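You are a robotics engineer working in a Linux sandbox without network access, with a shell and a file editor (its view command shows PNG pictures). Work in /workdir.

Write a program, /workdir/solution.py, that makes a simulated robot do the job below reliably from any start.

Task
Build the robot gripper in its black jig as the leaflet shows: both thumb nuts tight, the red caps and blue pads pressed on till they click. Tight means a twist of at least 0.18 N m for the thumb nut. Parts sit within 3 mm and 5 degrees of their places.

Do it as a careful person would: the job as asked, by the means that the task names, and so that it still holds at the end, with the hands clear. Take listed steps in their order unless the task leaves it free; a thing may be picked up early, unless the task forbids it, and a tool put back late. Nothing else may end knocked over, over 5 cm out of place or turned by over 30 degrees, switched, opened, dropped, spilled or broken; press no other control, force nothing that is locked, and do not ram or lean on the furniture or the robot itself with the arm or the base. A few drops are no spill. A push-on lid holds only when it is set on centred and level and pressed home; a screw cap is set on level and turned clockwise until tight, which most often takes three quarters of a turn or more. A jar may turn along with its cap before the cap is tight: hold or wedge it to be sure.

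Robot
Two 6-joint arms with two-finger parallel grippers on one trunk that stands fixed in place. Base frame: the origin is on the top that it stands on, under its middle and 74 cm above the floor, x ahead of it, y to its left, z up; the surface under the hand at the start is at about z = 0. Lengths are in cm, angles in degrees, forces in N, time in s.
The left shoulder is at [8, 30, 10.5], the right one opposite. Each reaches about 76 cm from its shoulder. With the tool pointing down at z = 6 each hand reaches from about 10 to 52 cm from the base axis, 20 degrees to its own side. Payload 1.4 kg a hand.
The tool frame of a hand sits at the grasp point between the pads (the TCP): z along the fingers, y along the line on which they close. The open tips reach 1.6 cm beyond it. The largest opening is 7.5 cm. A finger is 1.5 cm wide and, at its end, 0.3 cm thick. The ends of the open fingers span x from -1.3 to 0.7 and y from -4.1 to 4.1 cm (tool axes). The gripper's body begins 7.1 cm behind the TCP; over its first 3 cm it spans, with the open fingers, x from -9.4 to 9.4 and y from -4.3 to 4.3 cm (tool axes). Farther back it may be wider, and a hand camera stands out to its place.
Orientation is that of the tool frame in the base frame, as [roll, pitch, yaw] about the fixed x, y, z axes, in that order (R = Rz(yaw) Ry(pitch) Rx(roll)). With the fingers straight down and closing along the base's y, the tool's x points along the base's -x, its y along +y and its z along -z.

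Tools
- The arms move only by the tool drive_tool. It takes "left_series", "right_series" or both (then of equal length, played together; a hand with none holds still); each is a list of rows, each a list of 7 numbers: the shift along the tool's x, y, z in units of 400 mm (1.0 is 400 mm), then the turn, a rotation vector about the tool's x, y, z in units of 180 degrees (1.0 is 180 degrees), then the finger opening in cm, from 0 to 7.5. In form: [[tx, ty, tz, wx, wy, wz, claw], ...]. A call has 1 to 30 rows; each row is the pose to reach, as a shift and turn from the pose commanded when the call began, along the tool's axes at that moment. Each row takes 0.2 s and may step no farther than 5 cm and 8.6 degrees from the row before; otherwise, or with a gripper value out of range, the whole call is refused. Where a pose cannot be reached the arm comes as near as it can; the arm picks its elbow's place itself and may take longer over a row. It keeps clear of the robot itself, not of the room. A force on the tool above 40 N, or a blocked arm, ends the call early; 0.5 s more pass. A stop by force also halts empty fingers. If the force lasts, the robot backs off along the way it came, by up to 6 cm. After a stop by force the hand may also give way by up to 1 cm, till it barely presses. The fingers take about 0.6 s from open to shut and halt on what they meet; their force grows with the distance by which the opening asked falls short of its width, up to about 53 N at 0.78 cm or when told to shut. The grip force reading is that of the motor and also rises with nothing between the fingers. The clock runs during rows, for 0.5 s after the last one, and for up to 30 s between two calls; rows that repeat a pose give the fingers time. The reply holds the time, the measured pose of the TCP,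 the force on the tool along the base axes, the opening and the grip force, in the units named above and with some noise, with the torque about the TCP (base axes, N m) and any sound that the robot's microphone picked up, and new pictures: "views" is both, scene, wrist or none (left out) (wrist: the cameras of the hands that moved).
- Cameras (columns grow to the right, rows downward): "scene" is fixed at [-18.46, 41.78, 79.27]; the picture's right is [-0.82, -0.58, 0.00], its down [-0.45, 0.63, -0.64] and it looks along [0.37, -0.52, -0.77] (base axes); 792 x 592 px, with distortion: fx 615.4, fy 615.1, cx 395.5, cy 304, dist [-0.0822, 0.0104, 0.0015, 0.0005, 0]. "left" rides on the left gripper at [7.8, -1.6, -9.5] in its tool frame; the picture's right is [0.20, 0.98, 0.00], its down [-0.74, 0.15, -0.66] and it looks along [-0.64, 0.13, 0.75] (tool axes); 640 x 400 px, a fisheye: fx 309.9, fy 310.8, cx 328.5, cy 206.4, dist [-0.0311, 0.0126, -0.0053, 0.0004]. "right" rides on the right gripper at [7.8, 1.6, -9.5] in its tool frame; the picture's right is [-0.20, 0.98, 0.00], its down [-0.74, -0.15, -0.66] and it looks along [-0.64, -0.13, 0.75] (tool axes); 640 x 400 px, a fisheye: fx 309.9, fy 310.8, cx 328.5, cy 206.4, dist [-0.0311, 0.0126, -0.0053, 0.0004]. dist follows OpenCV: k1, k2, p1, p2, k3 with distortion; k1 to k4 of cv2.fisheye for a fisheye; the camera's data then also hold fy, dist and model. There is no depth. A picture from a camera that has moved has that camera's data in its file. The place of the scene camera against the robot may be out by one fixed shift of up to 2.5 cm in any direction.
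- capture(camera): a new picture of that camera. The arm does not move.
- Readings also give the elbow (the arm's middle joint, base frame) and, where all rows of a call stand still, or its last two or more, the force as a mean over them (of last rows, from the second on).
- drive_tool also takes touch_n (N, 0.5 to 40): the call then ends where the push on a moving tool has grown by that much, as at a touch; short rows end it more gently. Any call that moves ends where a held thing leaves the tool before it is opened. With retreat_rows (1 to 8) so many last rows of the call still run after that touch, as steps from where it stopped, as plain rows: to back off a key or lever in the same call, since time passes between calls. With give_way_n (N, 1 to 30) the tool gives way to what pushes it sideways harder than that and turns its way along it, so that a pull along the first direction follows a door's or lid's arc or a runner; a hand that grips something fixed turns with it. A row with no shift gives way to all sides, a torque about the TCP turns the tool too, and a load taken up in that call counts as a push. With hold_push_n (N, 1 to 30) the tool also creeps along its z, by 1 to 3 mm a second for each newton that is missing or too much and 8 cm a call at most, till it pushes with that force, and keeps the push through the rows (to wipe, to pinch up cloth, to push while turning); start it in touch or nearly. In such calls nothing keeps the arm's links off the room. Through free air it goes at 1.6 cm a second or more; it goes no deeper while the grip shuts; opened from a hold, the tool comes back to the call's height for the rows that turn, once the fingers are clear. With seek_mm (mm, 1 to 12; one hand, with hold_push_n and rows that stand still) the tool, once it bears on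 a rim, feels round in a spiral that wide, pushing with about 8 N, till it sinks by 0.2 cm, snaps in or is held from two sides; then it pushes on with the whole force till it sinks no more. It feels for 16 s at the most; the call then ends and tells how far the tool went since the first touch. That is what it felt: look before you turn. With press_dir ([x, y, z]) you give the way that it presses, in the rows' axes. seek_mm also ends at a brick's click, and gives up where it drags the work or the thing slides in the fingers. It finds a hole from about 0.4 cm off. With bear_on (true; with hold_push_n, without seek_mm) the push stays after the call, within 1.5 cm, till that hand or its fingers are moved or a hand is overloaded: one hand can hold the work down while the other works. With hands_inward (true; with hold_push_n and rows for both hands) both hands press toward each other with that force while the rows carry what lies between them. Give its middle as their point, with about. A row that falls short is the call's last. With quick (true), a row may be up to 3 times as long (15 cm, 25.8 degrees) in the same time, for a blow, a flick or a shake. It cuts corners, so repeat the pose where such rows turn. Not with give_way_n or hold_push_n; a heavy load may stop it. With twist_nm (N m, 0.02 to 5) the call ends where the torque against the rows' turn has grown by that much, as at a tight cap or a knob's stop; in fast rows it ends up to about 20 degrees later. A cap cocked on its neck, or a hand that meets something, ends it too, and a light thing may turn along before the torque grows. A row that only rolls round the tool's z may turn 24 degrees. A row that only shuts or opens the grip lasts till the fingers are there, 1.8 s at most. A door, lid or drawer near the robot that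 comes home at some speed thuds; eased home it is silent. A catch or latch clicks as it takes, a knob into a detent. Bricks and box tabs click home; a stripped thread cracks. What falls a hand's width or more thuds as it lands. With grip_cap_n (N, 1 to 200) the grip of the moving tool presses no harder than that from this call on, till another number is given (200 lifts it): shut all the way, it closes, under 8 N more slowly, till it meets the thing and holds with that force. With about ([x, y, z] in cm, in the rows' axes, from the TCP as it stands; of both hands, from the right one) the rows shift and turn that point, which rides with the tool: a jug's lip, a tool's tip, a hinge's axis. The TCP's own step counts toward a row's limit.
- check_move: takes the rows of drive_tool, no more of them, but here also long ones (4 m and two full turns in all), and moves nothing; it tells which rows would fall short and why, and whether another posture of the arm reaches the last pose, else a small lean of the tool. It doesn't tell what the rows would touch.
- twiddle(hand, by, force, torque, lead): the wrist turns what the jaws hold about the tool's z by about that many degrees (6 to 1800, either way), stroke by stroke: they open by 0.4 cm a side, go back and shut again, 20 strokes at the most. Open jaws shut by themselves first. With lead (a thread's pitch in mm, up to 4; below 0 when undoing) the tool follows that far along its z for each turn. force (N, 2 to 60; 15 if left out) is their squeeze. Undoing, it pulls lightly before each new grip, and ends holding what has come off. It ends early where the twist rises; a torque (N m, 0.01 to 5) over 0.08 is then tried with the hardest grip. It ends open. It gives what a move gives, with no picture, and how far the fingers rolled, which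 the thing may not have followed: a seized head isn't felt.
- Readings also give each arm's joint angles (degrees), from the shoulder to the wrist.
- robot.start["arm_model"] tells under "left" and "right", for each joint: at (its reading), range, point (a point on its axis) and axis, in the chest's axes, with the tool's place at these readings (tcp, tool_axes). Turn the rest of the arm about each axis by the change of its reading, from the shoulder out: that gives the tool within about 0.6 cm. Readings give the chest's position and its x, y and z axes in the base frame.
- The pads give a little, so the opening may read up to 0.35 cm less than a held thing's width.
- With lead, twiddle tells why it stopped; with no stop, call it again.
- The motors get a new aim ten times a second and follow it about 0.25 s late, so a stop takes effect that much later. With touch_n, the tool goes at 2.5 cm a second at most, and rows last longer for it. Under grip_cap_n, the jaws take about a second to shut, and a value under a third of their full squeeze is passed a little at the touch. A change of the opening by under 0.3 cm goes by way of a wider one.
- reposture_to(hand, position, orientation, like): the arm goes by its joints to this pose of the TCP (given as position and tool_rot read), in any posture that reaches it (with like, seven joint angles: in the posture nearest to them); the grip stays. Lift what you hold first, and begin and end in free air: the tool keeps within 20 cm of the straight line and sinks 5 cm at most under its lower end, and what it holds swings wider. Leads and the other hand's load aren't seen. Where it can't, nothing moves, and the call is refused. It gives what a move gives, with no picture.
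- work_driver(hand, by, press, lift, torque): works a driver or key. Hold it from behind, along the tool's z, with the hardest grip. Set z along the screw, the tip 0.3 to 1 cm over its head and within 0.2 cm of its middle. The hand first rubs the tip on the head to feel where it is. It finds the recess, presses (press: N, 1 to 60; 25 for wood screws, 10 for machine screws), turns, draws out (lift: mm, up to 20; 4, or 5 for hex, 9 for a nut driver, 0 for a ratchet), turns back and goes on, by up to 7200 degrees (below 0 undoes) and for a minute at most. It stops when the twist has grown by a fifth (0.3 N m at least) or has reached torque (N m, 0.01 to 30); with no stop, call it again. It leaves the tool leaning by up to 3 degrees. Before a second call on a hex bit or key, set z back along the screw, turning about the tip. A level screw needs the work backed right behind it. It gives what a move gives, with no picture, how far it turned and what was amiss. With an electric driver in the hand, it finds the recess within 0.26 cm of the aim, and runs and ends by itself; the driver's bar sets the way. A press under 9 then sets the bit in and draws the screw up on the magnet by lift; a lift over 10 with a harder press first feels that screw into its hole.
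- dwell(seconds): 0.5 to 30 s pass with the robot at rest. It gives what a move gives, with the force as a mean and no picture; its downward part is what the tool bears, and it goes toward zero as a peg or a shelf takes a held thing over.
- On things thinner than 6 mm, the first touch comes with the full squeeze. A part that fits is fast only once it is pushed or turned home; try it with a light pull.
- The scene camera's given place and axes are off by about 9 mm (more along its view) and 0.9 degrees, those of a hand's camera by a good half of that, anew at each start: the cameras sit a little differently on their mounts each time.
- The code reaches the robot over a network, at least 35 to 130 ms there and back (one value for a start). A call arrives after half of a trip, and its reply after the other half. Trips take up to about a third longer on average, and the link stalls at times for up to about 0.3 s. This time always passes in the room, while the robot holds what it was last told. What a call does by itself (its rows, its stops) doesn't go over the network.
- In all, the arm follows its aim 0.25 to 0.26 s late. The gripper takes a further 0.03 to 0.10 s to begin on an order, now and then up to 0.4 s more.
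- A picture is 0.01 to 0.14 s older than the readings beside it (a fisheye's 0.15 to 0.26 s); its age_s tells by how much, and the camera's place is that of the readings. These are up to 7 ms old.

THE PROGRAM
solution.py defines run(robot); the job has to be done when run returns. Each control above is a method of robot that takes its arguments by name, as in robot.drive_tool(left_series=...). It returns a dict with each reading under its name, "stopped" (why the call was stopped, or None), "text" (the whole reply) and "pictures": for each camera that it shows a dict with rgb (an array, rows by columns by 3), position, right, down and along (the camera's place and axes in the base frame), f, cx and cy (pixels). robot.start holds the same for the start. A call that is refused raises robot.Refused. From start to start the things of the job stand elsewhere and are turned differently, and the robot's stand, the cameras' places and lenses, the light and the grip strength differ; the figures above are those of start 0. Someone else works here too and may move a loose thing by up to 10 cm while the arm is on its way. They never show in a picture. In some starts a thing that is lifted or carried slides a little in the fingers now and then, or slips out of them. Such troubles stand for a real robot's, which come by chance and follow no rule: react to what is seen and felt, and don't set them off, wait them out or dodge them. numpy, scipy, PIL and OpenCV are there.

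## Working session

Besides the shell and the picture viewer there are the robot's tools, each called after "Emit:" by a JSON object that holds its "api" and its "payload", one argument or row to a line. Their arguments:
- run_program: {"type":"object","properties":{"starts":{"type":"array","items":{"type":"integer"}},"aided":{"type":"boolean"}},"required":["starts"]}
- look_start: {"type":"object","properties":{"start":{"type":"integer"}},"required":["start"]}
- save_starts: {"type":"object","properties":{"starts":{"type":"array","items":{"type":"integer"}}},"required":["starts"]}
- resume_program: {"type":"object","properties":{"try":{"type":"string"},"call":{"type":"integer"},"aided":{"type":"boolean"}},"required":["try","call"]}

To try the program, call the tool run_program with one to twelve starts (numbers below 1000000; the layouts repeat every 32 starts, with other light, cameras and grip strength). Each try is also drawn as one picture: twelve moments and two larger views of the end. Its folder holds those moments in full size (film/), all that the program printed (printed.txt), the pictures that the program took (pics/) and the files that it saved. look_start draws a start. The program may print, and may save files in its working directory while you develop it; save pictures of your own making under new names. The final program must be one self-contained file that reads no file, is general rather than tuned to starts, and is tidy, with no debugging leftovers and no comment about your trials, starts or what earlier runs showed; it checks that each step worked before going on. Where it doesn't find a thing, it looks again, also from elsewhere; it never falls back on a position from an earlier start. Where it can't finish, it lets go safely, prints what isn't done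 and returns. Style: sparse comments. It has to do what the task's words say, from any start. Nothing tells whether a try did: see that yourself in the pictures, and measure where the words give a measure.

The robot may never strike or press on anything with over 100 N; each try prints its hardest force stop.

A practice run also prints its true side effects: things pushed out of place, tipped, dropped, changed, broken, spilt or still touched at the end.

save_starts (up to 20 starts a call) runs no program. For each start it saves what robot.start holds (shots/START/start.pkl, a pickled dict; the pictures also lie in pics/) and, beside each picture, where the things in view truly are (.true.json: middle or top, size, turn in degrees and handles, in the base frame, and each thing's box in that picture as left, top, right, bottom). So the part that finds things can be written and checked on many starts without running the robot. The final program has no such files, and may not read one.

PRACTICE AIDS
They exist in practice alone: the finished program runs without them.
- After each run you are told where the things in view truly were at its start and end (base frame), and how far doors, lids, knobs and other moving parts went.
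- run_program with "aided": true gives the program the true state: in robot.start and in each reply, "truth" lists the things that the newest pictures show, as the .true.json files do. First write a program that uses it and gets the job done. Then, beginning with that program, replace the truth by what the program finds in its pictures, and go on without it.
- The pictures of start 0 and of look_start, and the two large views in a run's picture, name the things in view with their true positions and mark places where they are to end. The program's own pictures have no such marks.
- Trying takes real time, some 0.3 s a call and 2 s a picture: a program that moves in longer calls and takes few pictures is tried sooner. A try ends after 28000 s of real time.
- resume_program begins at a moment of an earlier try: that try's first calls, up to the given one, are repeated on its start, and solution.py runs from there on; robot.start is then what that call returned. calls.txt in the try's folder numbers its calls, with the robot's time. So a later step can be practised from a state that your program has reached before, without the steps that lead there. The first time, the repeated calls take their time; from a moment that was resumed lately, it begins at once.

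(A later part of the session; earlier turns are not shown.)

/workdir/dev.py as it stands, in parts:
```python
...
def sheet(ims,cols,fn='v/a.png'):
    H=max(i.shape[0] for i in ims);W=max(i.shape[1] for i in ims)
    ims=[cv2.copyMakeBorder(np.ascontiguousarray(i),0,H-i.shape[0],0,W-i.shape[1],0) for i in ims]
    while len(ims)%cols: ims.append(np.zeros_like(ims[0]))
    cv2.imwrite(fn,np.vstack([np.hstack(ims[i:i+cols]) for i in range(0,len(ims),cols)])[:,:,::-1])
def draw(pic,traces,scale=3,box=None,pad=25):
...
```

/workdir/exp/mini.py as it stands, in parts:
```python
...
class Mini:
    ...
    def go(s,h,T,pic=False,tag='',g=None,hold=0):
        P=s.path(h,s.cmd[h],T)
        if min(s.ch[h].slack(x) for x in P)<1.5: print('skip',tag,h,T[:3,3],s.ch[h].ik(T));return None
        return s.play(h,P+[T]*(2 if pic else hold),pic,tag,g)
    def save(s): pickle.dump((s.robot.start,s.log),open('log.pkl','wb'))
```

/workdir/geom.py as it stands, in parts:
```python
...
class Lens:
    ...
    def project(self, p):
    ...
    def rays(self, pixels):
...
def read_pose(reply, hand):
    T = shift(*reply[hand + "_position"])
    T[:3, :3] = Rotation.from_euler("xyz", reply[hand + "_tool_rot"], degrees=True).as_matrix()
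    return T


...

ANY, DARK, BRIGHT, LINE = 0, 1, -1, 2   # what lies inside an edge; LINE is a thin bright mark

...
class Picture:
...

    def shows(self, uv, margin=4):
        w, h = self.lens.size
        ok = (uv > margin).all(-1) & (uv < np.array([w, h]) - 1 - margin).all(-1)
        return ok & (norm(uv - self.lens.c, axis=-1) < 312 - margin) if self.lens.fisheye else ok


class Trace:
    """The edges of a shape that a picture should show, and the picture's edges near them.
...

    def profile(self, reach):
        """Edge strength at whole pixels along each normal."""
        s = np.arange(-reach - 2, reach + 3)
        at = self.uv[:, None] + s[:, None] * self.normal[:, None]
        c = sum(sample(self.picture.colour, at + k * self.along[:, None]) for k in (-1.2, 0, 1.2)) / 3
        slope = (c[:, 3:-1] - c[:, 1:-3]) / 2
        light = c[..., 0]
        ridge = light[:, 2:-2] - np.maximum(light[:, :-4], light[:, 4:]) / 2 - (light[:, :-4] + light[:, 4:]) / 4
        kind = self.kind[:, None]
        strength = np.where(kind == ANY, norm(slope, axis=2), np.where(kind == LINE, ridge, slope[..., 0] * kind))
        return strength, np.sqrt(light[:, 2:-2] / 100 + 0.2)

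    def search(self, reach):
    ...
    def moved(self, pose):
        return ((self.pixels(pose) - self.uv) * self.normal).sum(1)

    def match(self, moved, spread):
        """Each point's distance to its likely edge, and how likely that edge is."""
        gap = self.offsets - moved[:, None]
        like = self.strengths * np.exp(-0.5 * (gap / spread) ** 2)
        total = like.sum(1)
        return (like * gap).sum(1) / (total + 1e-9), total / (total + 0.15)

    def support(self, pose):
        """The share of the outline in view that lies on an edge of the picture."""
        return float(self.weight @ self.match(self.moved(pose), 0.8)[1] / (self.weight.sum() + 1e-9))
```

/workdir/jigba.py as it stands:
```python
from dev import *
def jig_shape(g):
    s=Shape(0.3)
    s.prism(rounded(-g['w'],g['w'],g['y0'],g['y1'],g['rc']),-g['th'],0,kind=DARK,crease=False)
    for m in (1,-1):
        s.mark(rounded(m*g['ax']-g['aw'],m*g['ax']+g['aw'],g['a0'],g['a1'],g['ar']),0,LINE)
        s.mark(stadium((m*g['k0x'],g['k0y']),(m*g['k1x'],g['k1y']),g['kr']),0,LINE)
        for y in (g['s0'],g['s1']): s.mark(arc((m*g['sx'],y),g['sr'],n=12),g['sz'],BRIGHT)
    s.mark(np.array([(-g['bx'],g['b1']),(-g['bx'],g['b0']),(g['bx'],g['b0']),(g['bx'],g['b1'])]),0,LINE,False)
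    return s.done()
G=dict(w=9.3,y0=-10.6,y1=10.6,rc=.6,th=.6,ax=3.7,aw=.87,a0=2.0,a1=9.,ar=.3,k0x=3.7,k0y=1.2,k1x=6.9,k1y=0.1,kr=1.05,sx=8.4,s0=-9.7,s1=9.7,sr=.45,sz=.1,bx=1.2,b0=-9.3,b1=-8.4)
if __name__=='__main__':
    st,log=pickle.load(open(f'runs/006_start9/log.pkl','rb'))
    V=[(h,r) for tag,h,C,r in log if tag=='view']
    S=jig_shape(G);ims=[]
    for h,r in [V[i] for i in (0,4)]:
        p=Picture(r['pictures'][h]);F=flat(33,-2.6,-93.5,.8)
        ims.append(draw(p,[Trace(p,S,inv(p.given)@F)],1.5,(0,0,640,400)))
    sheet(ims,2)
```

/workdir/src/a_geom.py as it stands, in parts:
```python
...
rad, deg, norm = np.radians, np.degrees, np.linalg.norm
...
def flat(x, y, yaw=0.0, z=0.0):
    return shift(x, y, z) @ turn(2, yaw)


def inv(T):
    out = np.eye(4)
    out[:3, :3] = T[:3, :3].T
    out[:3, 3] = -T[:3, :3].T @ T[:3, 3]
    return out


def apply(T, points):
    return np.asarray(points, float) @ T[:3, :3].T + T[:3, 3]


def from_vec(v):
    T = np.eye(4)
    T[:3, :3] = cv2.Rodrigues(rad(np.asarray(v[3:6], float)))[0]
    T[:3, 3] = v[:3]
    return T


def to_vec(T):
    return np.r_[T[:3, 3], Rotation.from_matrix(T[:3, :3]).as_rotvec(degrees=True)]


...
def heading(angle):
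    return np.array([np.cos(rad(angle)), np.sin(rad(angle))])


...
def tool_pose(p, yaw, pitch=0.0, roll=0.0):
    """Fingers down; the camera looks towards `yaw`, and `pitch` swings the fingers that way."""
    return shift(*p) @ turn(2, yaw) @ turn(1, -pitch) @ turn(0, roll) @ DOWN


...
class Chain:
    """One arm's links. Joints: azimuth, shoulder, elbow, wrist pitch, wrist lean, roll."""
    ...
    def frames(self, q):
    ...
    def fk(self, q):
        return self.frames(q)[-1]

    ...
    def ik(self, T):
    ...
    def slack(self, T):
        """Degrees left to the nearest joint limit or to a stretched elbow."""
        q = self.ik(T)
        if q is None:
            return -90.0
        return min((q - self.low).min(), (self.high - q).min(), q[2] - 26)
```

View /workdir/v/a.png

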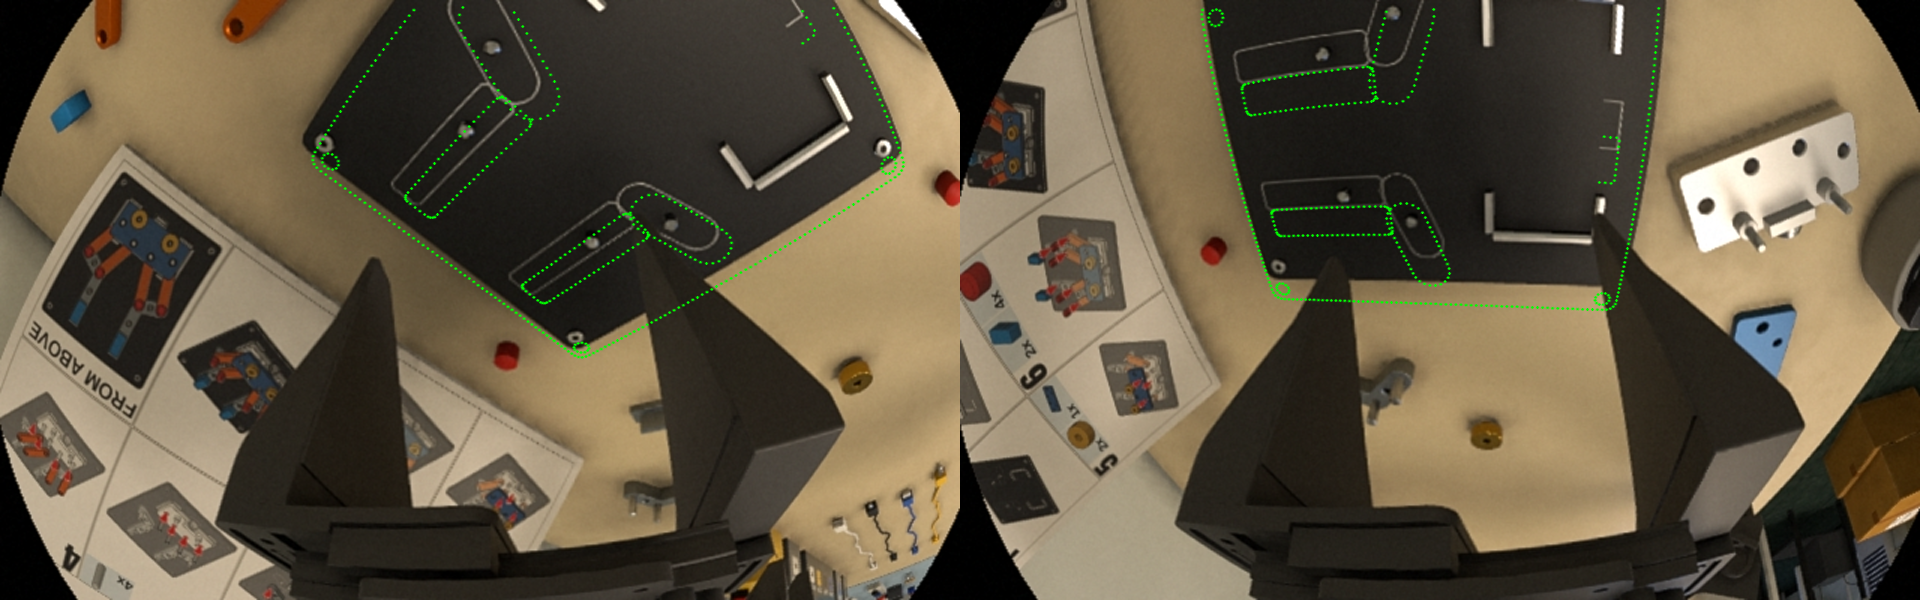

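```bash
cd /workdir; python3 - <<'E'
s=open('src/c_edges.py').read()
s=s.replace('''    def shows(self, uv, margin=4):''','''        self.maps = None

    def edge_maps(self):
        """How much of an edge each pixel lies on or beside, for twelve directions."""
        if self.maps is None:
            scale = np.sqrt(self.colour[..., :1] / 100 + 0.2) * 8
            gx, gy = (cv2.Sobel(self.colour, -1, *d) / scale for d in ((1, 0), (0, 1)))
            xx, xy, yy = (cv2.GaussianBlur((a * b).sum(2), (0, 0), 0.8) for a, b in ((gx, gx), (gx, gy), (gy, gy)))
            strength = np.maximum(((xx - yy) ** 2 + 4 * xy ** 2) ** 0.25 - 1.5, 0)
            strength /= strength + 4
            double = np.arctan2(2 * xy, xx - yy)
            self.maps = np.zeros((12, strength.shape[0] + 2 * PAD, strength.shape[1] + 2 * PAD), np.float32)
            for k in range(12):
                m = strength * np.maximum(np.cos(double - np.float32(k * np.pi / 6)), 0) ** 2
                self.maps[k, PAD:-PAD, PAD:-PAD] = cv2.GaussianBlur(cv2.dilate(m, np.ones((2, 2))), (0, 0), 1.0)
        return self.maps

    def shows(self, uv, margin=4):''')
s=s.replace("mix)\n\n        self.maps","mix)\n        self.maps")
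s=s.replace("ANY, DARK,","PAD = 64\nANY, DARK,")
s=s.replace('''    def profile(self, reach):''','''    def slide(self, reach):
        """The shift in the picture that lays the outline best on edges, and its score."""
        maps = self.picture.edge_maps()
        ways = np.round(np.arctan2(self.normal[:, 1], self.normal[:, 0]) * 12 / np.pi).astype(int) % 12
        total = np.zeros((2 * reach + 1, 2 * reach + 1), np.float32)
        for k, (u, v), w in zip(ways, np.round(self.uv + 0.5).astype(int) + PAD, self.weight.astype(np.float32)):
            total += w * maps[k, v - reach:v + reach + 1, u - reach:u + reach + 1]
        v, u = np.unravel_index(total.argmax(), total.shape)
        return np.array([u - reach, v - reach], float), total[v, u] / (self.weight.sum() + 1)

    def profile(self, reach):''')
s+='''

class Fit:
    """A shape's pose in a camera's frame, refined on the picture's edges.

    `prior` and `info` are inverse covariances of a small move in the shape's own frame.
    """

    def __init__(self, picture, shape, pose, prior, blockers=(), reaches=(6, 3), mean=None):
        mean = pose if mean is None else mean
        steps = np.diag([0.01, 0.01, 0.01, 0.1, 0.1, 0.1])
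        self.info, self.support, self.seen, self.pose = np.zeros((6, 6)), 0.0, 0.0, pose
        for reach in reaches:
            self.trace = trace = Trace(picture, shape, pose, blockers)
            if len(trace.p) < 6:
                return
            trace.search(reach)
            J = np.stack([trace.moved(pose @ from_vec(d)) / d.sum() for d in steps], 1)
            for spread in np.geomspace(reach / 2, max(0.7, reach / 6), 6):
                gap, trust = trace.match(trace.moved(pose), spread)
                w = trace.weight * trust * 0.5 / max(1.0, spread)
                self.info = J.T @ (J * w[:, None])
                pull = J.T @ (w * gap) - prior @ to_vec(inv(mean) @ pose)
                pose = pose @ from_vec(np.linalg.solve(self.info + prior, pull))
        self.pose, self.support, self.seen = pose, trace.support(pose), trace.weight.sum()


def sure(*sigmas):
    return np.diag(1 / np.square(np.array(sigmas, float)))


def panned(picture, pose, uv, step):
    """The pose after a turn about the camera that moves pixel uv by step."""
    a, b = picture.lens.rays([uv, uv + step])
    return from_vec(np.r_[0, 0, 0, deg(np.cross(a, b))]) @ pose
'''
open('src/c_edges.py','w').write(s)
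E
cat src/a_geom.py src/b_cam.py src/c_edges.py > geom.py
cat > jigba2.py <<'E'
from jigba import *
import time
def load(s):
    st,log=pickle.load(open(f'runs/006_start{s}/log.pkl','rb'))
    out=[]
    for h in ('right','left'):
        V=[(tag,C,r) for tag,hh,C,r in log if hh==h and r.get('pictures') and tag!='grip']
        a=np.percentile(np.array([r['pictures'][h]['rgb'].mean(2) for t,C,r in V if t=='view']),97,axis=0)
        mask=cv2.dilate(((a<95)&(np.arange(400)[:,None]>120)).astype(np.uint8),np.ones((9,9)))>0
        for tag,C,r in V:
            p=Picture(r['pictures'][h]);p.mask=mask
            def shows(uv,margin=4,p=p):
                ok=Picture.shows(p,uv);i=np.clip(uv.astype(int),0,[639,399]);return ok&~p.mask[i[:,1],i[:,0]]
            p.shows=shows
            out.append(dict(s=s,h=h,tag=tag,pic=p,q=r[h+'_joint angles'],tool=read_pose(r,h),cmd=C,force=r[h+'_contact_force']))
    return out
def coarse(p,S,pose):
    best=None
    for dz in (-1.5,0,1.5):
        for yaw in (-6,-3,0,3,6):
            P=pose@flat(0,0,yaw,dz);t=Trace(p,S,P,every=3);d,sc=t.slide(45)
            if best is None or sc>best[0]: best=(sc,panned(p,P,t.uv.mean(0),d))
    return best
if __name__=='__main__':
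    S=jig_shape(G);F=flat(33,-2.6,-93.5,.8);res=[]
    for s in (9,41,73):
        V=load(s);t0=time.time()
        for v in V:
            p=v['pic'];sc,P=coarse(p,S,inv(p.given)@F);p.maps=None
            f=Fit(p,S,P,sure(2,2,2,4,4,4),reaches=(12,8,5,3));res.append(f.pose)
        print(time.time()-t0)
    pickle.dump(res,open('jigposes.pkl','wb'))
E
python3 jigba2.py
cat > jigba3.py <<'E'
from jigba2 import *
V=sum([load(s) for s in (9,41,73)],[])
for v,P in zip(V,pickle.load(open('jigposes.pkl','rb'))): v['P']=P
keys=[k for k in G if k not in('w','y1')]
for it,reach in enumerate((6,5,4,3,3,2)):
    S=jig_shape(G);dS=[]
    for k in keys:
        S2=jig_shape({**G,k:G[k]+1e-4});dS.append((S2.p-S.p)/1e-4 if S2.p.shape==S.p.shape and abs(S2.p-S.p).max()<1e-3 else 0*S.p)
        if not dS[-1].any(): print('bad',k)
    H=np.eye(len(keys))*1;b=np.zeros(len(keys));sup=[]
    for v in V:
        p=v['pic'];f=Fit(p,S,v['P'],sure(2,2,2,4,4,4),reaches=(reach,));v['P']=P=f.pose;sup.append(f.support);v['f']=f
        if v['tag']!='view' or f.support<(.2 if it<2 else .4): continue
        t=Trace(p,S,P).search(reach);gap,tr=t.match(np.zeros(len(t.p)),max(.7,reach/3));w=t.weight*tr
        Jp=np.stack([t.moved(P@from_vec(d))/1e-3 for d in np.eye(6)*1e-3],1)
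        Jg=np.stack([((p.lens.project(apply(P,t.p+1e-3*d[t.index]))-t.uv)*t.normal).sum(1)/1e-3 for d in dS],1)
        Jg=Jg-Jp@np.linalg.solve(Jp.T@(Jp*w[:,None]),Jp.T@(Jg*w[:,None]))
        H+=Jg.T@(Jg*w[:,None]);b+=Jg.T@(w*gap)
    for k,d in zip(keys,np.linalg.solve(H,b)): G[k]+=d*1.3
    print(np.percentile(sup,[0,5,25,50,90]),{k:round(float(x),3) for k,x in G.items()})
pickle.dump((G,[{**{k:v[k] for k in ('s','h','tag','q','tool','cmd','P','force')},'given':v['pic'].given,'info':v['f'].info,'sup':v['f'].support} for v in V]),open('jigfit.pkl','wb'))
o=np.argsort(sup)
sheet([draw(V[i]['pic'],[V[i]['f'].trace],1.5,(0,0,640,400)) for i in (o[0],o[10],o[100],o[-5])],2)
E
python3 jigba3.py
```

```text
6.5375049114227295
6.488543272018433
6.976923227310181
[0.26 0.56 0.6  0.63 0.67] {'w': 9.3, 'y0': -10.412, 'y1': 10.6, 'rc': 0.701, 'th': 0.794, 'ax': 3.657, 'aw': 0.821, 'a0': 2.619, 'a1': 9.353, 'ar': 0.352, 'k0x': 3.695, 'k0y': 1.799, 'k1x': 6.645, 'k1y': 0.62, 'kr': 0.903, 'sx': 8.213, 's0': -9.302, 's1': 9.555, 'sr': 0.365, 'sz': 0.18, 'bx': 1.158, 'b0': -8.697, 'b1': -8.382}
[0.26 0.65 0.72 0.77 0.83] {'w': 9.3, 'y0': -10.451, 'y1': 10.6, 'rc': 0.644, 'th': 0.82, 'ax': 3.666, 'aw': 0.835, 'a0': 2.538, 'a1': 9.293, 'ar': 0.289, 'k0x': 3.661, 'k0y': 1.709, 'k1x': 6.736, 'k1y': 0.552, 'kr': 0.936, 'sx': 8.155, 's0': -9.308, 's1': 9.459, 'sr': 0.465, 'sz': 0.273, 'bx': 1.186, 'b0': -8.825, 'b1': -8.375}
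[0.27 0.82 0.84 0.84 0.85] {'w': 9.3, 'y0': -10.443, 'y1': 10.6, 'rc': 0.649, 'th': 0.815, 'ax': 3.663, 'aw': 0.835, 'a0': 2.553, 'a1': 9.304, 'ar': 0.31, 'k0x': 3.669, 'k0y': 1.729, 'k1x': 6.714, 'k1y': 0.566, 'kr': 0.927, 'sx': 8.171, 's0': -9.311, 's1': 9.48, 'sr': 0.445, 'sz': 0.266, 'bx': 1.177, 'b0': -8.792, 'b1': -8.364}
[0.26 0.82 0.84 0.84 0.85] {'w': 9.3, 'y0': -10.444, 'y1': 10.6, 'rc': 0.647, 'th': 0.818, 'ax': 3.663, 'aw': 0.835, 'a0': 2.551, 'a1': 9.302, 'ar': 0.304, 'k0x': 3.668, 'k0y': 1.727, 'k1x': 6.719, 'k1y': 0.564, 'kr': 0.928, 'sx': 8.166, 's0': -9.307, 's1': 9.474, 'sr': 0.451, 'sz': 0.272, 'bx': 1.18, 'b0': -8.797, 'b1': -8.353}
[0.26 0.82 0.84 0.84 0.85] {'w': 9.3, 'y0': -10.444, 'y1': 10.6, 'rc': 0.647, 'th': 0.818, 'ax': 3.664, 'aw': 0.835, 'a0': 2.551, 'a1': 9.303, 'ar': 0.306, 'k0x': 3.668, 'k0y': 1.727, 'k1x': 6.719, 'k1y': 0.564, 'kr': 0.928, 'sx': 8.167, 's0': -9.309, 's1': 9.476, 'sr': 0.45, 'sz': 0.27, 'bx': 1.18, 'b0': -8.797, 'b1': -8.343}
[0.27 0.82 0.84 0.84 0.85] {'w': 9.3, 'y0': -10.444, 'y1': 10.6, 'rc': 0.648, 'th': 0.819, 'ax': 3.664, 'aw': 0.835, 'a0': 2.551, 'a1': 9.303, 'ar': 0.306, 'k0x': 3.668, 'k0y': 1.729, 'k1x': 6.718, 'k1y': 0.564, 'kr': 0.929, 'sx': 8.167, 's0': -9.308, 's1': 9.475, 'sr': 0.45, 'sz': 0.272, 'bx': 1.18, 'b0': -8.796, 'b1': -8.332}
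```

View /workdir/v/a.png

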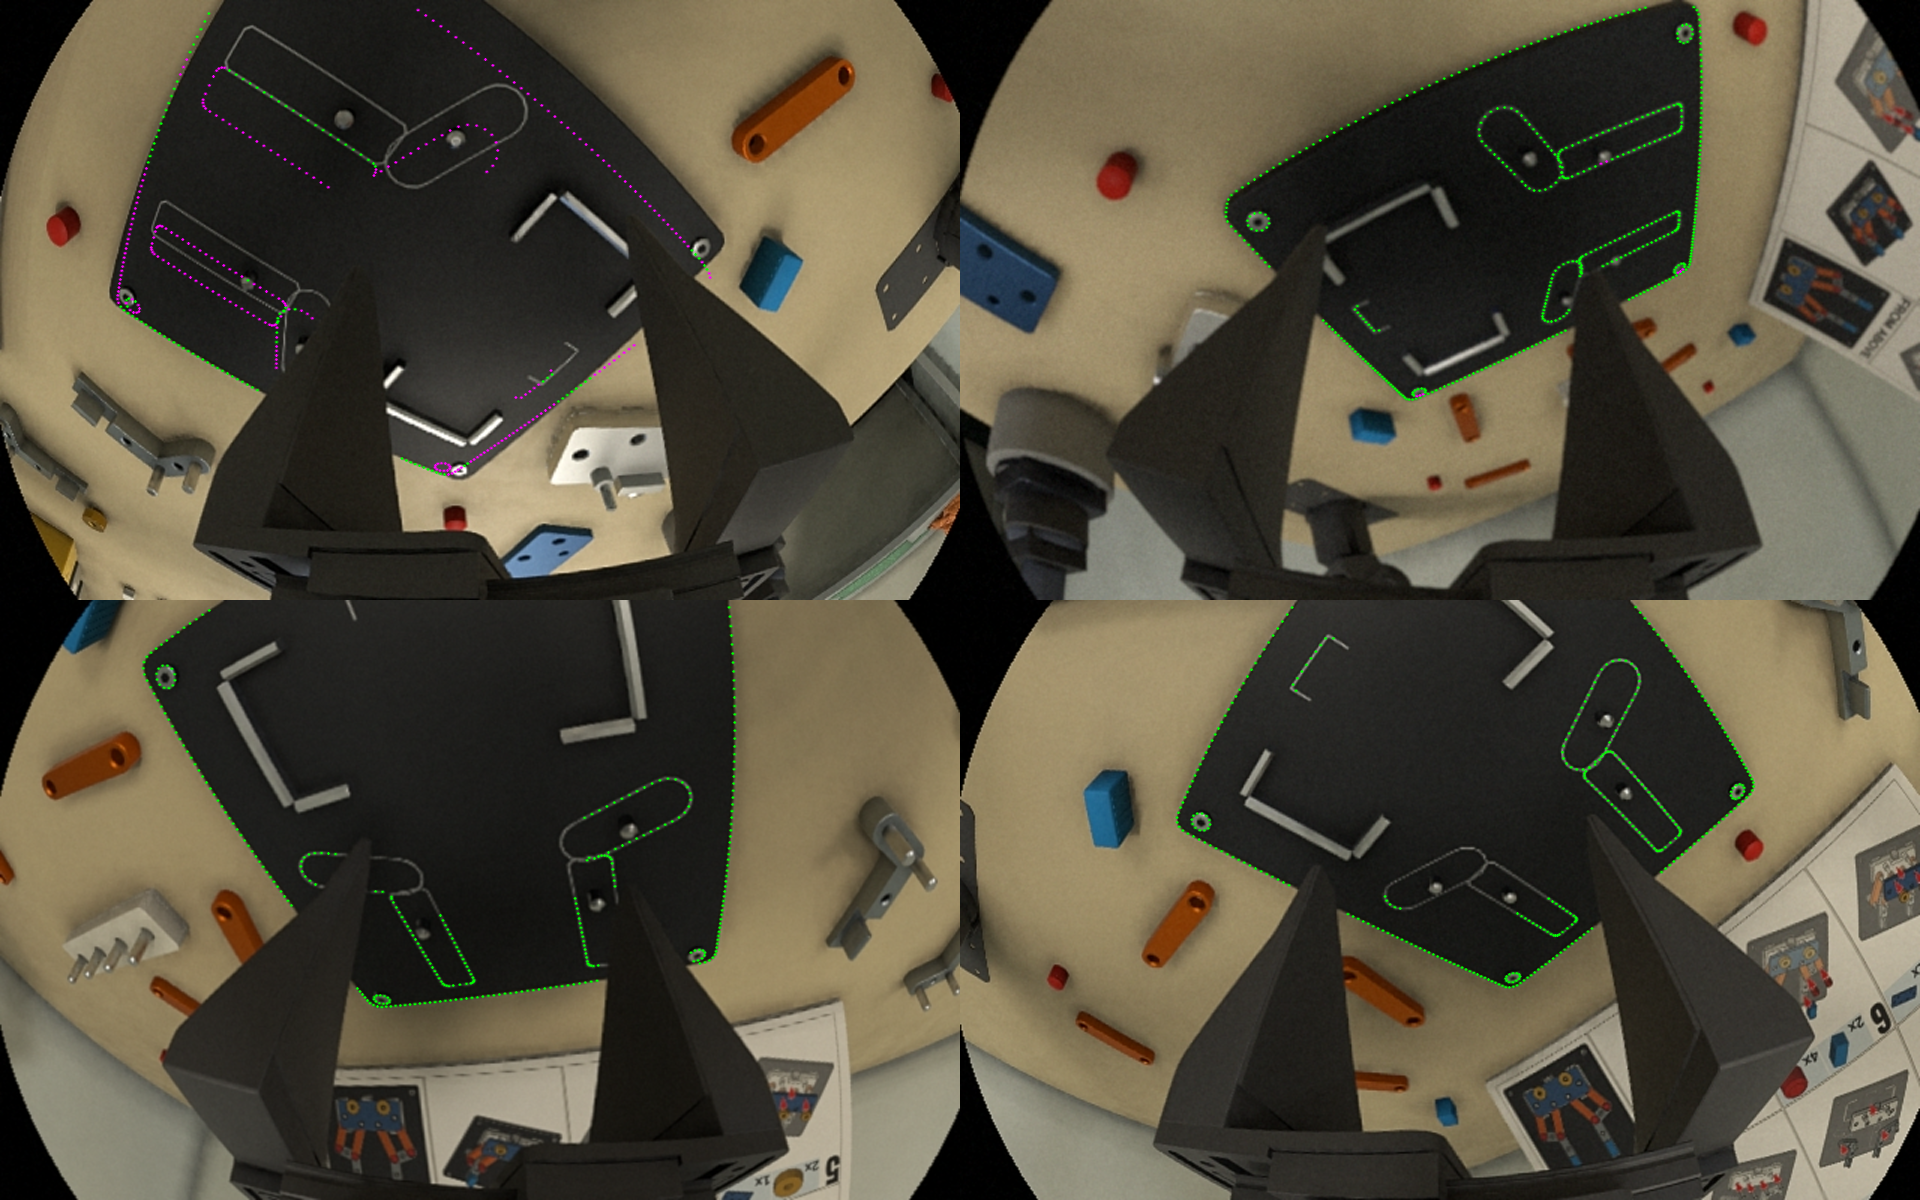

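```bash
cd /workdir; cat > kinfit.py <<'E'
from dev import *
from scipy.optimize import least_squares
import sys
G,V=pickle.load(open('jigfit.pkl','rb'))
MASS=[(2,(0,0,13),1.0),(3,(12,0,6),0.9),(4,(2,0,-5),.4),(5,(0,0,0),.35),(6,(0,0,-7),.7)]
def gravity(c,q):
    F=c.frames(q);ax=[F[0][:3,2],F[1][:3,1],F[2][:3,1],F[3][:3,1],F[4][:3,0],F[5][:3,2]]
    tau=np.zeros(6)
    for j,p,m in MASS:
        w=apply(F[j-1],p)
        for i in range(j): tau[i]+=np.cross(w-F[i][:3,3],[0,0,-9.81*m])@ax[i]/100
    return tau
def prep(s,h):
    c=Chain(1 if h=='left' else -1);D=[v for v in V if v['s']==s and v['h']==h]
    prev=None
    for v in D:
        v['qq']=c.ik(v['tool']);v['tau']=gravity(c,v['qq'])
        v['dir']=np.sign(v['qq']-prev) if prev is not None else np.zeros(6);prev=v['qq']
    return c,[v for v in D if v['sup']>.7]
def model(c,v,x,mode):
    q=v['qq']+x[13:19]
    if 'g' in mode: q=q+x[19:25]*v['tau']
    if 'b' in mode: q=q+x[25:31]*np.tanh(v['tau']/.1)
    if 'd' in mode: q=q+x[31:37]*v['dir']
    if 's' in mode: q=q+x[37:43]*(v['qq']-[0,30,70,70,0,0])/50
    return q
if __name__=='__main__':
  for s in (9,41,73):
    for h in ('right','left'):
        c,D=prep(s,h);D=[v for v in D if v['tag']=='view'];X0=inv(D[0]['tool'])@D[0]['given']
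        for mode in ('','g','gb','gbd','gbds'):
            def res(x,raw=False):
                J=flat(33,-2.6,-93.5,.8)@from_vec([x[0],x[1],x[2]*0,0,0,x[5]]);X=from_vec(x[6:12])@X0;o=[]
                for v in D:
                    P=v['P'].copy();P[:3,3]*=1+x[12]/100
                    A=c.fk(model(c,v,x,mode));B=J@inv(P)@inv(X)
                    e=to_vec(inv(A)@B);e=np.r_[B[:3,3]-A[:3,3],A[:3,:3]@e[3:]];o.append(e)
                o=np.array(o)
                return o if raw else np.r_[(o/[.05,.05,.05,.15,.15,.15]).ravel(),x/5]
            x=least_squares(res,np.zeros(43),max_nfev=8).x
            print(s,h,mode.ljust(4),len(D),res(x,1).std(0),'sc %.2f'%x[12],'X',x[6:12],'off',x[13:19])
            if mode=='gbds': print('   J',x[:6],'g',x[19:25],'b',x[25:31],'d',x[31:37],'s',x[37:43])
E
python3 kinfit.py
```

```text
9 right      26 [0.06 0.07 0.05 0.15 0.16 0.18] sc 2.56 X [-0.42 -0.45 -0.64  0.61 -0.98 -1.54] off [-1.4  -0.35  1.35  0.42  0.61  2.71]
9 right g    26 [0.05 0.06 0.05 0.12 0.11 0.18] sc 2.41 X [-0.46 -0.44 -0.44  0.58 -0.95 -1.43] off [-1.39 -0.94  2.08  0.65  0.58  2.81]
9 right gb   26 [0.05 0.06 0.05 0.1  0.1  0.18] sc 2.24 X [-0.47 -0.44 -0.44  0.58 -0.95 -1.46] off [-1.41 -0.45  0.95  0.58  0.57  2.81]
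9 right gbd  26 [0.03 0.03 0.04 0.09 0.1  0.08] sc 1.92 X [-0.5  -0.47 -0.45  0.58 -0.95 -1.82] off [-1.36  0.14  0.1   0.78  0.58  2.34]
9 right gbds 26 [0.03 0.03 0.04 0.09 0.08 0.08] sc 2.18 X [-0.47 -0.47 -0.48  0.57 -0.98 -1.92] off [-1.47 -0.5   0.77  0.7   0.58  2.25]
   J [ 2.07  0.27 -0.    0.   -0.    2.52] g [-0.    0.12 -0.21  0.51 -0.54  0.  ] b [ 0.   -0.5   0.77  0.19  0.26 -0.  ] d [-0.14  0.04  0.03 -0.04 -0.06 -0.04] s [ 0.2  -0.56  0.22  0.6   0.31 -0.02]
9 left      25 [0.06 0.05 0.07 0.13 0.13 0.17] sc 1.72 X [ 0.02 -0.36  0.32  0.01 -0.01 -1.24] off [-3.71  0.48 -0.42 -5.87  0.59 -0.75]
9 left g    25 [0.05 0.04 0.06 0.11 0.11 0.16] sc 2.03 X [ 0.01 -0.33  0.41  0.03  0.02 -1.06] off [-3.9  -0.66 -1.94 -5.76  0.62 -0.42]
9 left gb   25 [0.05 0.04 0.06 0.1  0.1  0.16] sc 1.99 X [ 0.01 -0.28  0.4   0.02  0.02 -0.48] off [-1.45 -0.31 -0.95 -5.8   0.63  0.13]
9 left gbd  25 [0.04 0.04 0.06 0.1  0.09 0.1 ] sc 1.88 X [ 0.01 -0.28  0.33  0.06  0.02 -0.39] off [-1.48 -0.24 -0.83 -5.91  0.66  0.32]
9 left gbds 25 [0.04 0.04 0.06 0.1  0.08 0.09] sc 0.95 X [-0.09 -0.27  0.31  0.04 -0.01 -0.45] off [-1.58 -0.04 -0.74 -6.4   0.67  0.29]
   J [ 1.9   1.89  0.   -0.    0.    1.48] g [-0.    0.02  0.43 -0.12 -0.36  0.  ] b [-0.   -0.04 -0.74  0.05  0.24 -0.  ] d [-0.07 -0.    0.04 -0.    0.01 -0.04] s [-0.15 -0.21 -0.7  -0.24  0.27 -0.02]
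41 right      25 [0.07 0.06 0.06 0.15 0.14 0.18] sc 2.32 X [-0.68 -0.34  0.09 -0.62 -0.52 -1.45] off [-1.34 -0.31  1.25  0.49  0.6   2.58]
41 right g    25 [0.05 0.06 0.05 0.13 0.1  0.18] sc 2.26 X [-0.71 -0.33  0.28 -0.64 -0.48 -1.31] off [-1.33 -0.63  2.47  0.73  0.57  2.69]
41 right gb   25 [0.05 0.05 0.05 0.11 0.08 0.18] sc 2.10 X [-0.72 -0.33  0.28 -0.63 -0.47 -1.39] off [-1.36 -0.29  1.18  0.68  0.57  2.66]
41 right gbd  25 [0.03 0.03 0.05 0.09 0.09 0.11] sc 1.87 X [-0.74 -0.36  0.27 -0.63 -0.46 -1.77] off [-1.31  0.23  0.37  0.88  0.57  2.2 ]
41 right gbds 25 [0.03 0.03 0.05 0.09 0.09 0.11] sc 1.99 X [-0.73 -0.36  0.25 -0.63 -0.48 -1.88] off [-1.4   0.11  0.69  0.79  0.58  2.11]
   J [ 2.04  0.28 -0.   -0.    0.    2.43] g [ 0.   -0.02 -0.19  0.5  -1.17 -0.  ] b [0.   0.11 0.69 0.17 0.36 0.  ] d [-0.12  0.04  0.03 -0.04 -0.05 -0.04] s [ 0.14  0.02  0.12  0.42  0.22 -0.02]
41 left      25 [0.06 0.05 0.08 0.15 0.13 0.18] sc 1.68 X [-0.5  -0.11  0.38 -0.23 -0.34  0.11] off [-1.44  0.46 -0.27 -6.02  0.58  0.54]
41 left g    25 [0.06 0.05 0.07 0.13 0.12 0.17] sc 1.95 X [-0.5  -0.08  0.49 -0.21 -0.26  0.33] off [-1.47 -0.59 -2.29 -5.86  0.57  0.89]
41 left gb   25 [0.06 0.05 0.07 0.12 0.11 0.17] sc 1.90 X [-0.5  -0.09  0.49 -0.22 -0.25  0.28] off [-1.42 -0.28 -1.11 -5.89  0.59  0.8 ]
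41 left gbd  25 [0.05 0.04 0.07 0.12 0.1  0.11] sc 1.73 X [-0.51 -0.1   0.39 -0.18 -0.27  0.16] off [-1.46 -0.22 -0.97 -6.1   0.64  0.8 ]
41 left gbds 25 [0.05 0.04 0.07 0.12 0.1  0.1 ] sc 0.99 X [-0.59 -0.1   0.37 -0.19 -0.3   0.11] off [-1.56 -0.55 -0.52 -6.48  0.64  0.75]
   J [ 1.91  1.92  0.   -0.   -0.    1.45] g [ 0.    0.15  0.33  0.    0.25 -0.  ] b [-0.   -0.55 -0.52  0.03  0.32  0.  ] d [-0.09 -0.01  0.01  0.03 -0.02 -0.02] s [-0.17 -0.86 -0.56 -0.3   0.62 -0.03]
73 right      26 [0.06 0.07 0.06 0.14 0.17 0.16] sc 2.43 X [ 0.71 -0.1   0.08 -0.03 -0.25 -2.01] off [-1.4  -0.35  1.35  0.41  0.59  2.62]
73 right g    26 [0.05 0.06 0.04 0.12 0.11 0.15] sc 2.34 X [ 0.68 -0.1   0.27 -0.05 -0.22 -1.95] off [-1.4  -0.88  2.72  0.64  0.57  2.65]
73 right gb   26 [0.05 0.05 0.05 0.1  0.09 0.15] sc 2.15 X [ 0.66 -0.09  0.27 -0.05 -0.21 -1.95] off [-1.42 -0.41  1.28  0.57  0.56  2.69]
73 right gbd  26 [0.03 0.02 0.04 0.08 0.11 0.06] sc 1.92 X [ 0.64 -0.1   0.26 -0.05 -0.21 -2.06] off [-1.37  0.14  0.4   0.79  0.56  2.49]
73 right gbds 26 [0.03 0.02 0.04 0.08 0.1  0.06] sc 2.15 X [ 0.68 -0.11  0.25 -0.05 -0.23 -2.14] off [-1.51  0.01  0.73  0.75  0.57  2.42]
   J [ 2.09  0.26 -0.   -0.    0.    2.56] g [ 0.   -0.01 -0.18  0.29 -0.78  0.  ] b [-0.    0.01  0.73  0.21  0.35  0.  ] d [-0.12  0.05  0.05 -0.05 -0.04 -0.03] s [ 0.24  0.1   0.16  0.41  0.37 -0.04]
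73 left      25 [0.07 0.05 0.07 0.15 0.13 0.16] sc 1.69 X [-1.02 -0.35  0.24  0.04 -0.47 -0.44] off [-1.41  0.59 -0.56 -5.85  0.58 -0.34]
73 left g    25 [0.06 0.04 0.06 0.13 0.1  0.15] sc 2.02 X [-1.04 -0.32  0.34  0.05 -0.44 -0.25] off [-1.45 -0.5  -2.46 -5.69  0.6   0.  ]
73 left gb   25 [0.06 0.05 0.06 0.12 0.1  0.15] sc 1.99 X [-1.03 -0.32  0.34  0.05 -0.43 -0.31] off [-1.42 -0.24 -1.21 -5.71  0.61 -0.09]
73 left gbd  25 [0.06 0.04 0.06 0.12 0.08 0.08] sc 1.90 X [-1.04 -0.32  0.28  0.08 -0.43 -0.16] off [-1.46 -0.18 -1.04 -5.79  0.64  0.14]
73 left gbds 25 [0.06 0.04 0.06 0.12 0.08 0.08] sc 1.21 X [-1.1  -0.31  0.28  0.05 -0.46 -0.27] off [-1.42 -0.57 -0.54 -6.19  0.65  0.03]
   J [ 1.96  1.87  0.    0.   -0.    1.38] g [ 0.    0.14  0.29  0.23 -0.38 -0.  ] b [ 0.   -0.57 -0.54 -0.    0.2   0.  ] d [-0.08 -0.    0.04  0.   -0.03 -0.03] s [ 0.09 -0.77 -0.6  -0.24  0.24 -0.05]
```

```bash
cd /workdir
cat > exp/e2.py <<'E'
def run(robot):
    m=Mini(robot);rng=np.random.default_rng(2)
    def safe(T): return max(apply(T,[[9,0,-9],[-9,0,-9],[0,5,-9],[0,-5,-9],[-9,0,-25]])[:,0])<51 and min(norm(apply(T,[[9,0,-9],[-9,0,-9],[0,0,0]])[:,:2],axis=1))>9
    def views(h,P,n,tag,zr,pr=(-25,12),sp=2,back=(0,3)):
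        c=m.ch[h];az=deg(np.arctan2(P[1]-c.base[1],P[0]-6));k=0
        for yaw in np.linspace(-112,112,n):
          for t in range(300):
            p=np.array([*P,0])+[*rng.uniform(-sp,sp,2),rng.uniform(*zr)];y=az+yaw*(1-t/400)
            p[:2]+=heading(y)*rng.uniform(*back)
            T=tool_pose(p,y,rng.uniform(*pr),rng.uniform(-8,8))
            if c.slack(T)<4 or not safe(T): continue
            path=m.path(h,m.cmd[h],T)
            if min(c.slack(x) for x in path)<3 or min(x[2,3] for x in path)<min(zr[0],6.5)-.1: continue
            m.go(h,T,pic=True,tag=tag);break
    def up(h):
        T=m.cmd[h].copy();T[2,3]=max(T[2,3],9);m.go(h,T)
    h='right'
    m.go(h,tool_pose([30,-20,11],30));views(h,(33,-1),12,'view',(7,14),(-30,5),5,(-3,0));up(h)
    for tag,P,zr in (('palm',(14.6,-2.1),(7,9)),('pad',(19.2,-14.1),(5,6)),('link',(24.6,-20.2),(5,6)),('rack',(34.5,-29),(7,8))):
        views(h,P,7,tag,zr,back=(-3,2));up(h)
    m.go(h,tool_pose([26,-40,11],0))
    h='left'
    m.go(h,tool_pose([30,20,11],-30));views(h,(33,-1),12,'view',(7,14),(-30,5),5,(-3,0));up(h)
    for tag,P,zr in (('finger',(40.5,13.8),(6.5,7.5)),('nut',(30.2,20.2),(4.5,5.5)),('cap',(20.2,9.3),(4.5,5.5)),('cover',(10.2,12.8),(6,8))):
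        views(h,P,7,tag,zr,back=(-3,2));up(h)
    # the left camera looks at the right hand
    m.go('left',tool_pose([30,14,12],-80,8))
    for yaw in (0,45,90,135,-45):
        if m.go('right',tool_pose([30,-10,5],yaw),pic=True,tag='handR'):
            r=m.go('left',m.cmd['left'],pic=True,tag='handL')
    m.go('right',tool_pose([30,-10,5],0),g=0,hold=4);m.go('right',m.cmd['right'],pic=True,tag='handR');m.go('left',m.cmd['left'],pic=True,tag='handL')
    m.go('right',tool_pose([30,-20,10],0))
    for h,sg in (('right',-1),('left',1)):
        m.go(h,tool_pose([22,sg*48,11],sg*40,-5))
        for g in [7.5,5,3,1.5,0]:
            m.go(h,m.cmd[h],g=g,hold=4);m.go(h,m.cmd[h],pic=True,tag='grip')
    m.save()
E
cat src/a_geom.py exp/mini.py exp/e2.py > solution.py
```

```text
(no output)
```

Emit:
{"api": "run_program", "payload": {
  "starts": [9,105]
}}

```text
start 9: the program ran to its end; ended at 299 s after 137 calls; force stops 0; side effects: none; picture: runs/007_start9/film.png
truly, at the start (base frame, cm): gripper palm middle [14.6, -2.1, 2.1], turned -151.0 degrees; left gripper finger middle [49.2, 26.6, 1.7], turned 82.0 degrees; right gripper finger middle [40.5, 13.8, 1.7], turned -107.0 degrees; pivot pin middle [34.1, -23.7, 2.1], turned -87.0 degrees; finger link middle [43.0, -29.4, 0.5], turned -70.0 degrees; pivot pin middle [34.3, -27.3, 2.1], turned -87.0 degrees; finger link middle [24.6, -20.2, 0.5], turned 170.0 degrees; pivot pin middle [34.6, -30.9, 2.1], turned -87.0 degrees; finger link middle [37.6, -18.4, 0.5], turned 74.0 degrees; pivot pin middle [34.8, -34.5, 2.1], turned -87.0 degrees; finger link middle [23.0, -37.2, 0.5], turned 76.0 degrees; palm cover middle [10.2, 12.8, 0.4], turned -77.0 degrees; thumb nut middle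 [43.5, 33.1, 0.8], turned 37.0 degrees; finger pad middle [19.2, -14.1, 1.0], turned -154.0 degrees; pin cap middle [20.2, 9.3, 0.7], turned 152.0 degrees; pin cap middle [51.2, -43.3, 0.7], turned -154.0 degrees
truly, at the end (base frame, cm): gripper palm middle [14.6, -2.1, 2.1], turned -151.0 degrees; left gripper finger middle [49.2, 26.6, 1.7], turned 82.0 degrees; right gripper finger middle [40.5, 13.8, 1.7], turned -107.0 degrees; pivot pin middle [34.1, -23.7, 2.1], turned -87.0 degrees; finger link middle [43.0, -29.4, 0.5], turned -70.0 degrees; pivot pin middle [34.3, -27.3, 2.1], turned -87.0 degrees; finger link middle [24.6, -20.2, 0.5], turned 170.0 degrees; pivot pin middle [34.6, -30.9, 2.1], turned -87.0 degrees; finger link middle [37.6, -18.4, 0.5], turned 74.0 degrees; pivot pin middle [34.8, -34.5, 2.1], turned -87.0 degrees; finger link middle [23.0, -37.2, 0.5], turned 76.0 degrees; palm cover middle [10.2, 12.8, 0.4], turned -77.0 degrees; thumb nut middle [43.5, 33.1, 0.8], turned 37.0 degrees; finger pad middle [19.2, -14.1, 1.0], turned -154.0 degrees; pin cap middle [20.2, 9.3, 0.7], turned 152.0 degrees; pin cap middle [51.2, -43.3, 0.7], turned -154.0 degrees
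cover left None ["left hand out of reach, approached as far as the arm can: row 21 (row 21: the arm would meet the robot's body; short by 0.2 cm and 7.0 degrees)"]
cover left None ["left hand out of reach, approached as far as the arm can: row 1 (row 1: the arm would meet the robot's body; short by 0.3 cm and 6.0 degrees)"]
cover left None ["left hand out of reach, approached as far as the arm can: row 1 (row 1: the arm would meet the robot's body; short by 0.6 cm and 6.0 degrees)"]
cover left None ["left hand out of reach, approached as far as the arm can: row 1 (row 1: the arm would meet the robot's body; short by 0.5 cm and 6.0 degrees)"]

start 105: the program ran to its end; ended at 305 s after 137 calls; force stops 0; side effects: none; picture: runs/007_start105/film.png
truly, at the start (base frame, cm): gripper palm middle [14.6, -2.1, 2.1], turned -151.0 degrees; left gripper finger middle [49.2, 26.6, 1.7], turned 82.0 degrees; right gripper finger middle [40.5, 13.8, 1.7], turned -107.0 degrees; pivot pin middle [34.1, -23.7, 2.1], turned -87.0 degrees; finger link middle [43.0, -29.4, 0.5], turned -70.0 degrees; pivot pin middle [34.3, -27.3, 2.1], turned -87.0 degrees; finger link middle [24.6, -20.2, 0.5], turned 170.0 degrees; pivot pin middle [34.6, -30.9, 2.1], turned -87.0 degrees; finger link middle [37.6, -18.4, 0.5], turned 74.0 degrees; pivot pin middle [34.8, -34.5, 2.1], turned -87.0 degrees; finger link middle [23.0, -37.2, 0.5], turned 76.0 degrees; palm cover middle [10.2, 12.8, 0.4], turned -77.0 degrees; thumb nut middle [43.5, 33.1, 0.8], turned 37.0 degrees; finger pad middle [19.2, -14.1, 1.0], turned -154.0 degrees; pin cap middle [20.2, 9.3, 0.7], turned 152.0 degrees; thumb nut middle [30.2, 20.2, 0.8], turned -35.0 degrees
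truly, at the end (base frame, cm): gripper palm middle [14.6, -2.1, 2.1], turned -151.0 degrees; left gripper finger middle [49.2, 26.6, 1.7], turned 82.0 degrees; right gripper finger middle [40.5, 13.8, 1.7], turned -107.0 degrees; pivot pin middle [34.1, -23.7, 2.1], turned -87.0 degrees; finger link middle [43.0, -29.4, 0.5], turned -70.0 degrees; pivot pin middle [34.3, -27.3, 2.1], turned -87.0 degrees; finger link middle [24.6, -20.2, 0.5], turned 170.0 degrees; pivot pin middle [34.6, -30.9, 2.1], turned -87.0 degrees; finger link middle [37.6, -18.4, 0.5], turned 74.0 degrees; pivot pin middle [34.8, -34.5, 2.1], turned -87.0 degrees; finger link middle [23.0, -37.2, 0.5], turned 76.0 degrees; palm cover middle [10.2, 12.8, 0.4], turned -77.0 degrees; thumb nut middle [43.5, 33.1, 0.8], turned 37.0 degrees; finger pad middle [19.2, -14.1, 1.0], turned -154.0 degrees; pin cap middle [20.2, 9.3, 0.7], turned 152.0 degrees; pin cap middle [51.2, -43.3, 0.7], turned -154.0 degrees
cover left None ["left hand out of reach, approached as far as the arm can: row 21 (row 21: the arm would meet the robot's body; short by 0.3 cm and 8.0 degrees)"]
cover left None ["left hand out of reach, approached as far as the arm can: row 1 (row 1: the arm would meet the robot's body; short by 0.2 cm and 7.0 degrees)"]
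cover left None ["left hand out of reach, approached as far as the arm can: row 1 (row 1: the arm would meet the robot's body; short by 0.6 cm and 6.0 degrees)"]
cover left None ["left hand out of reach, approached as far as the arm can: row 1 (row 1: the arm would meet the robot's body; short by 0.4 cm and 6.0 degrees)"]
```

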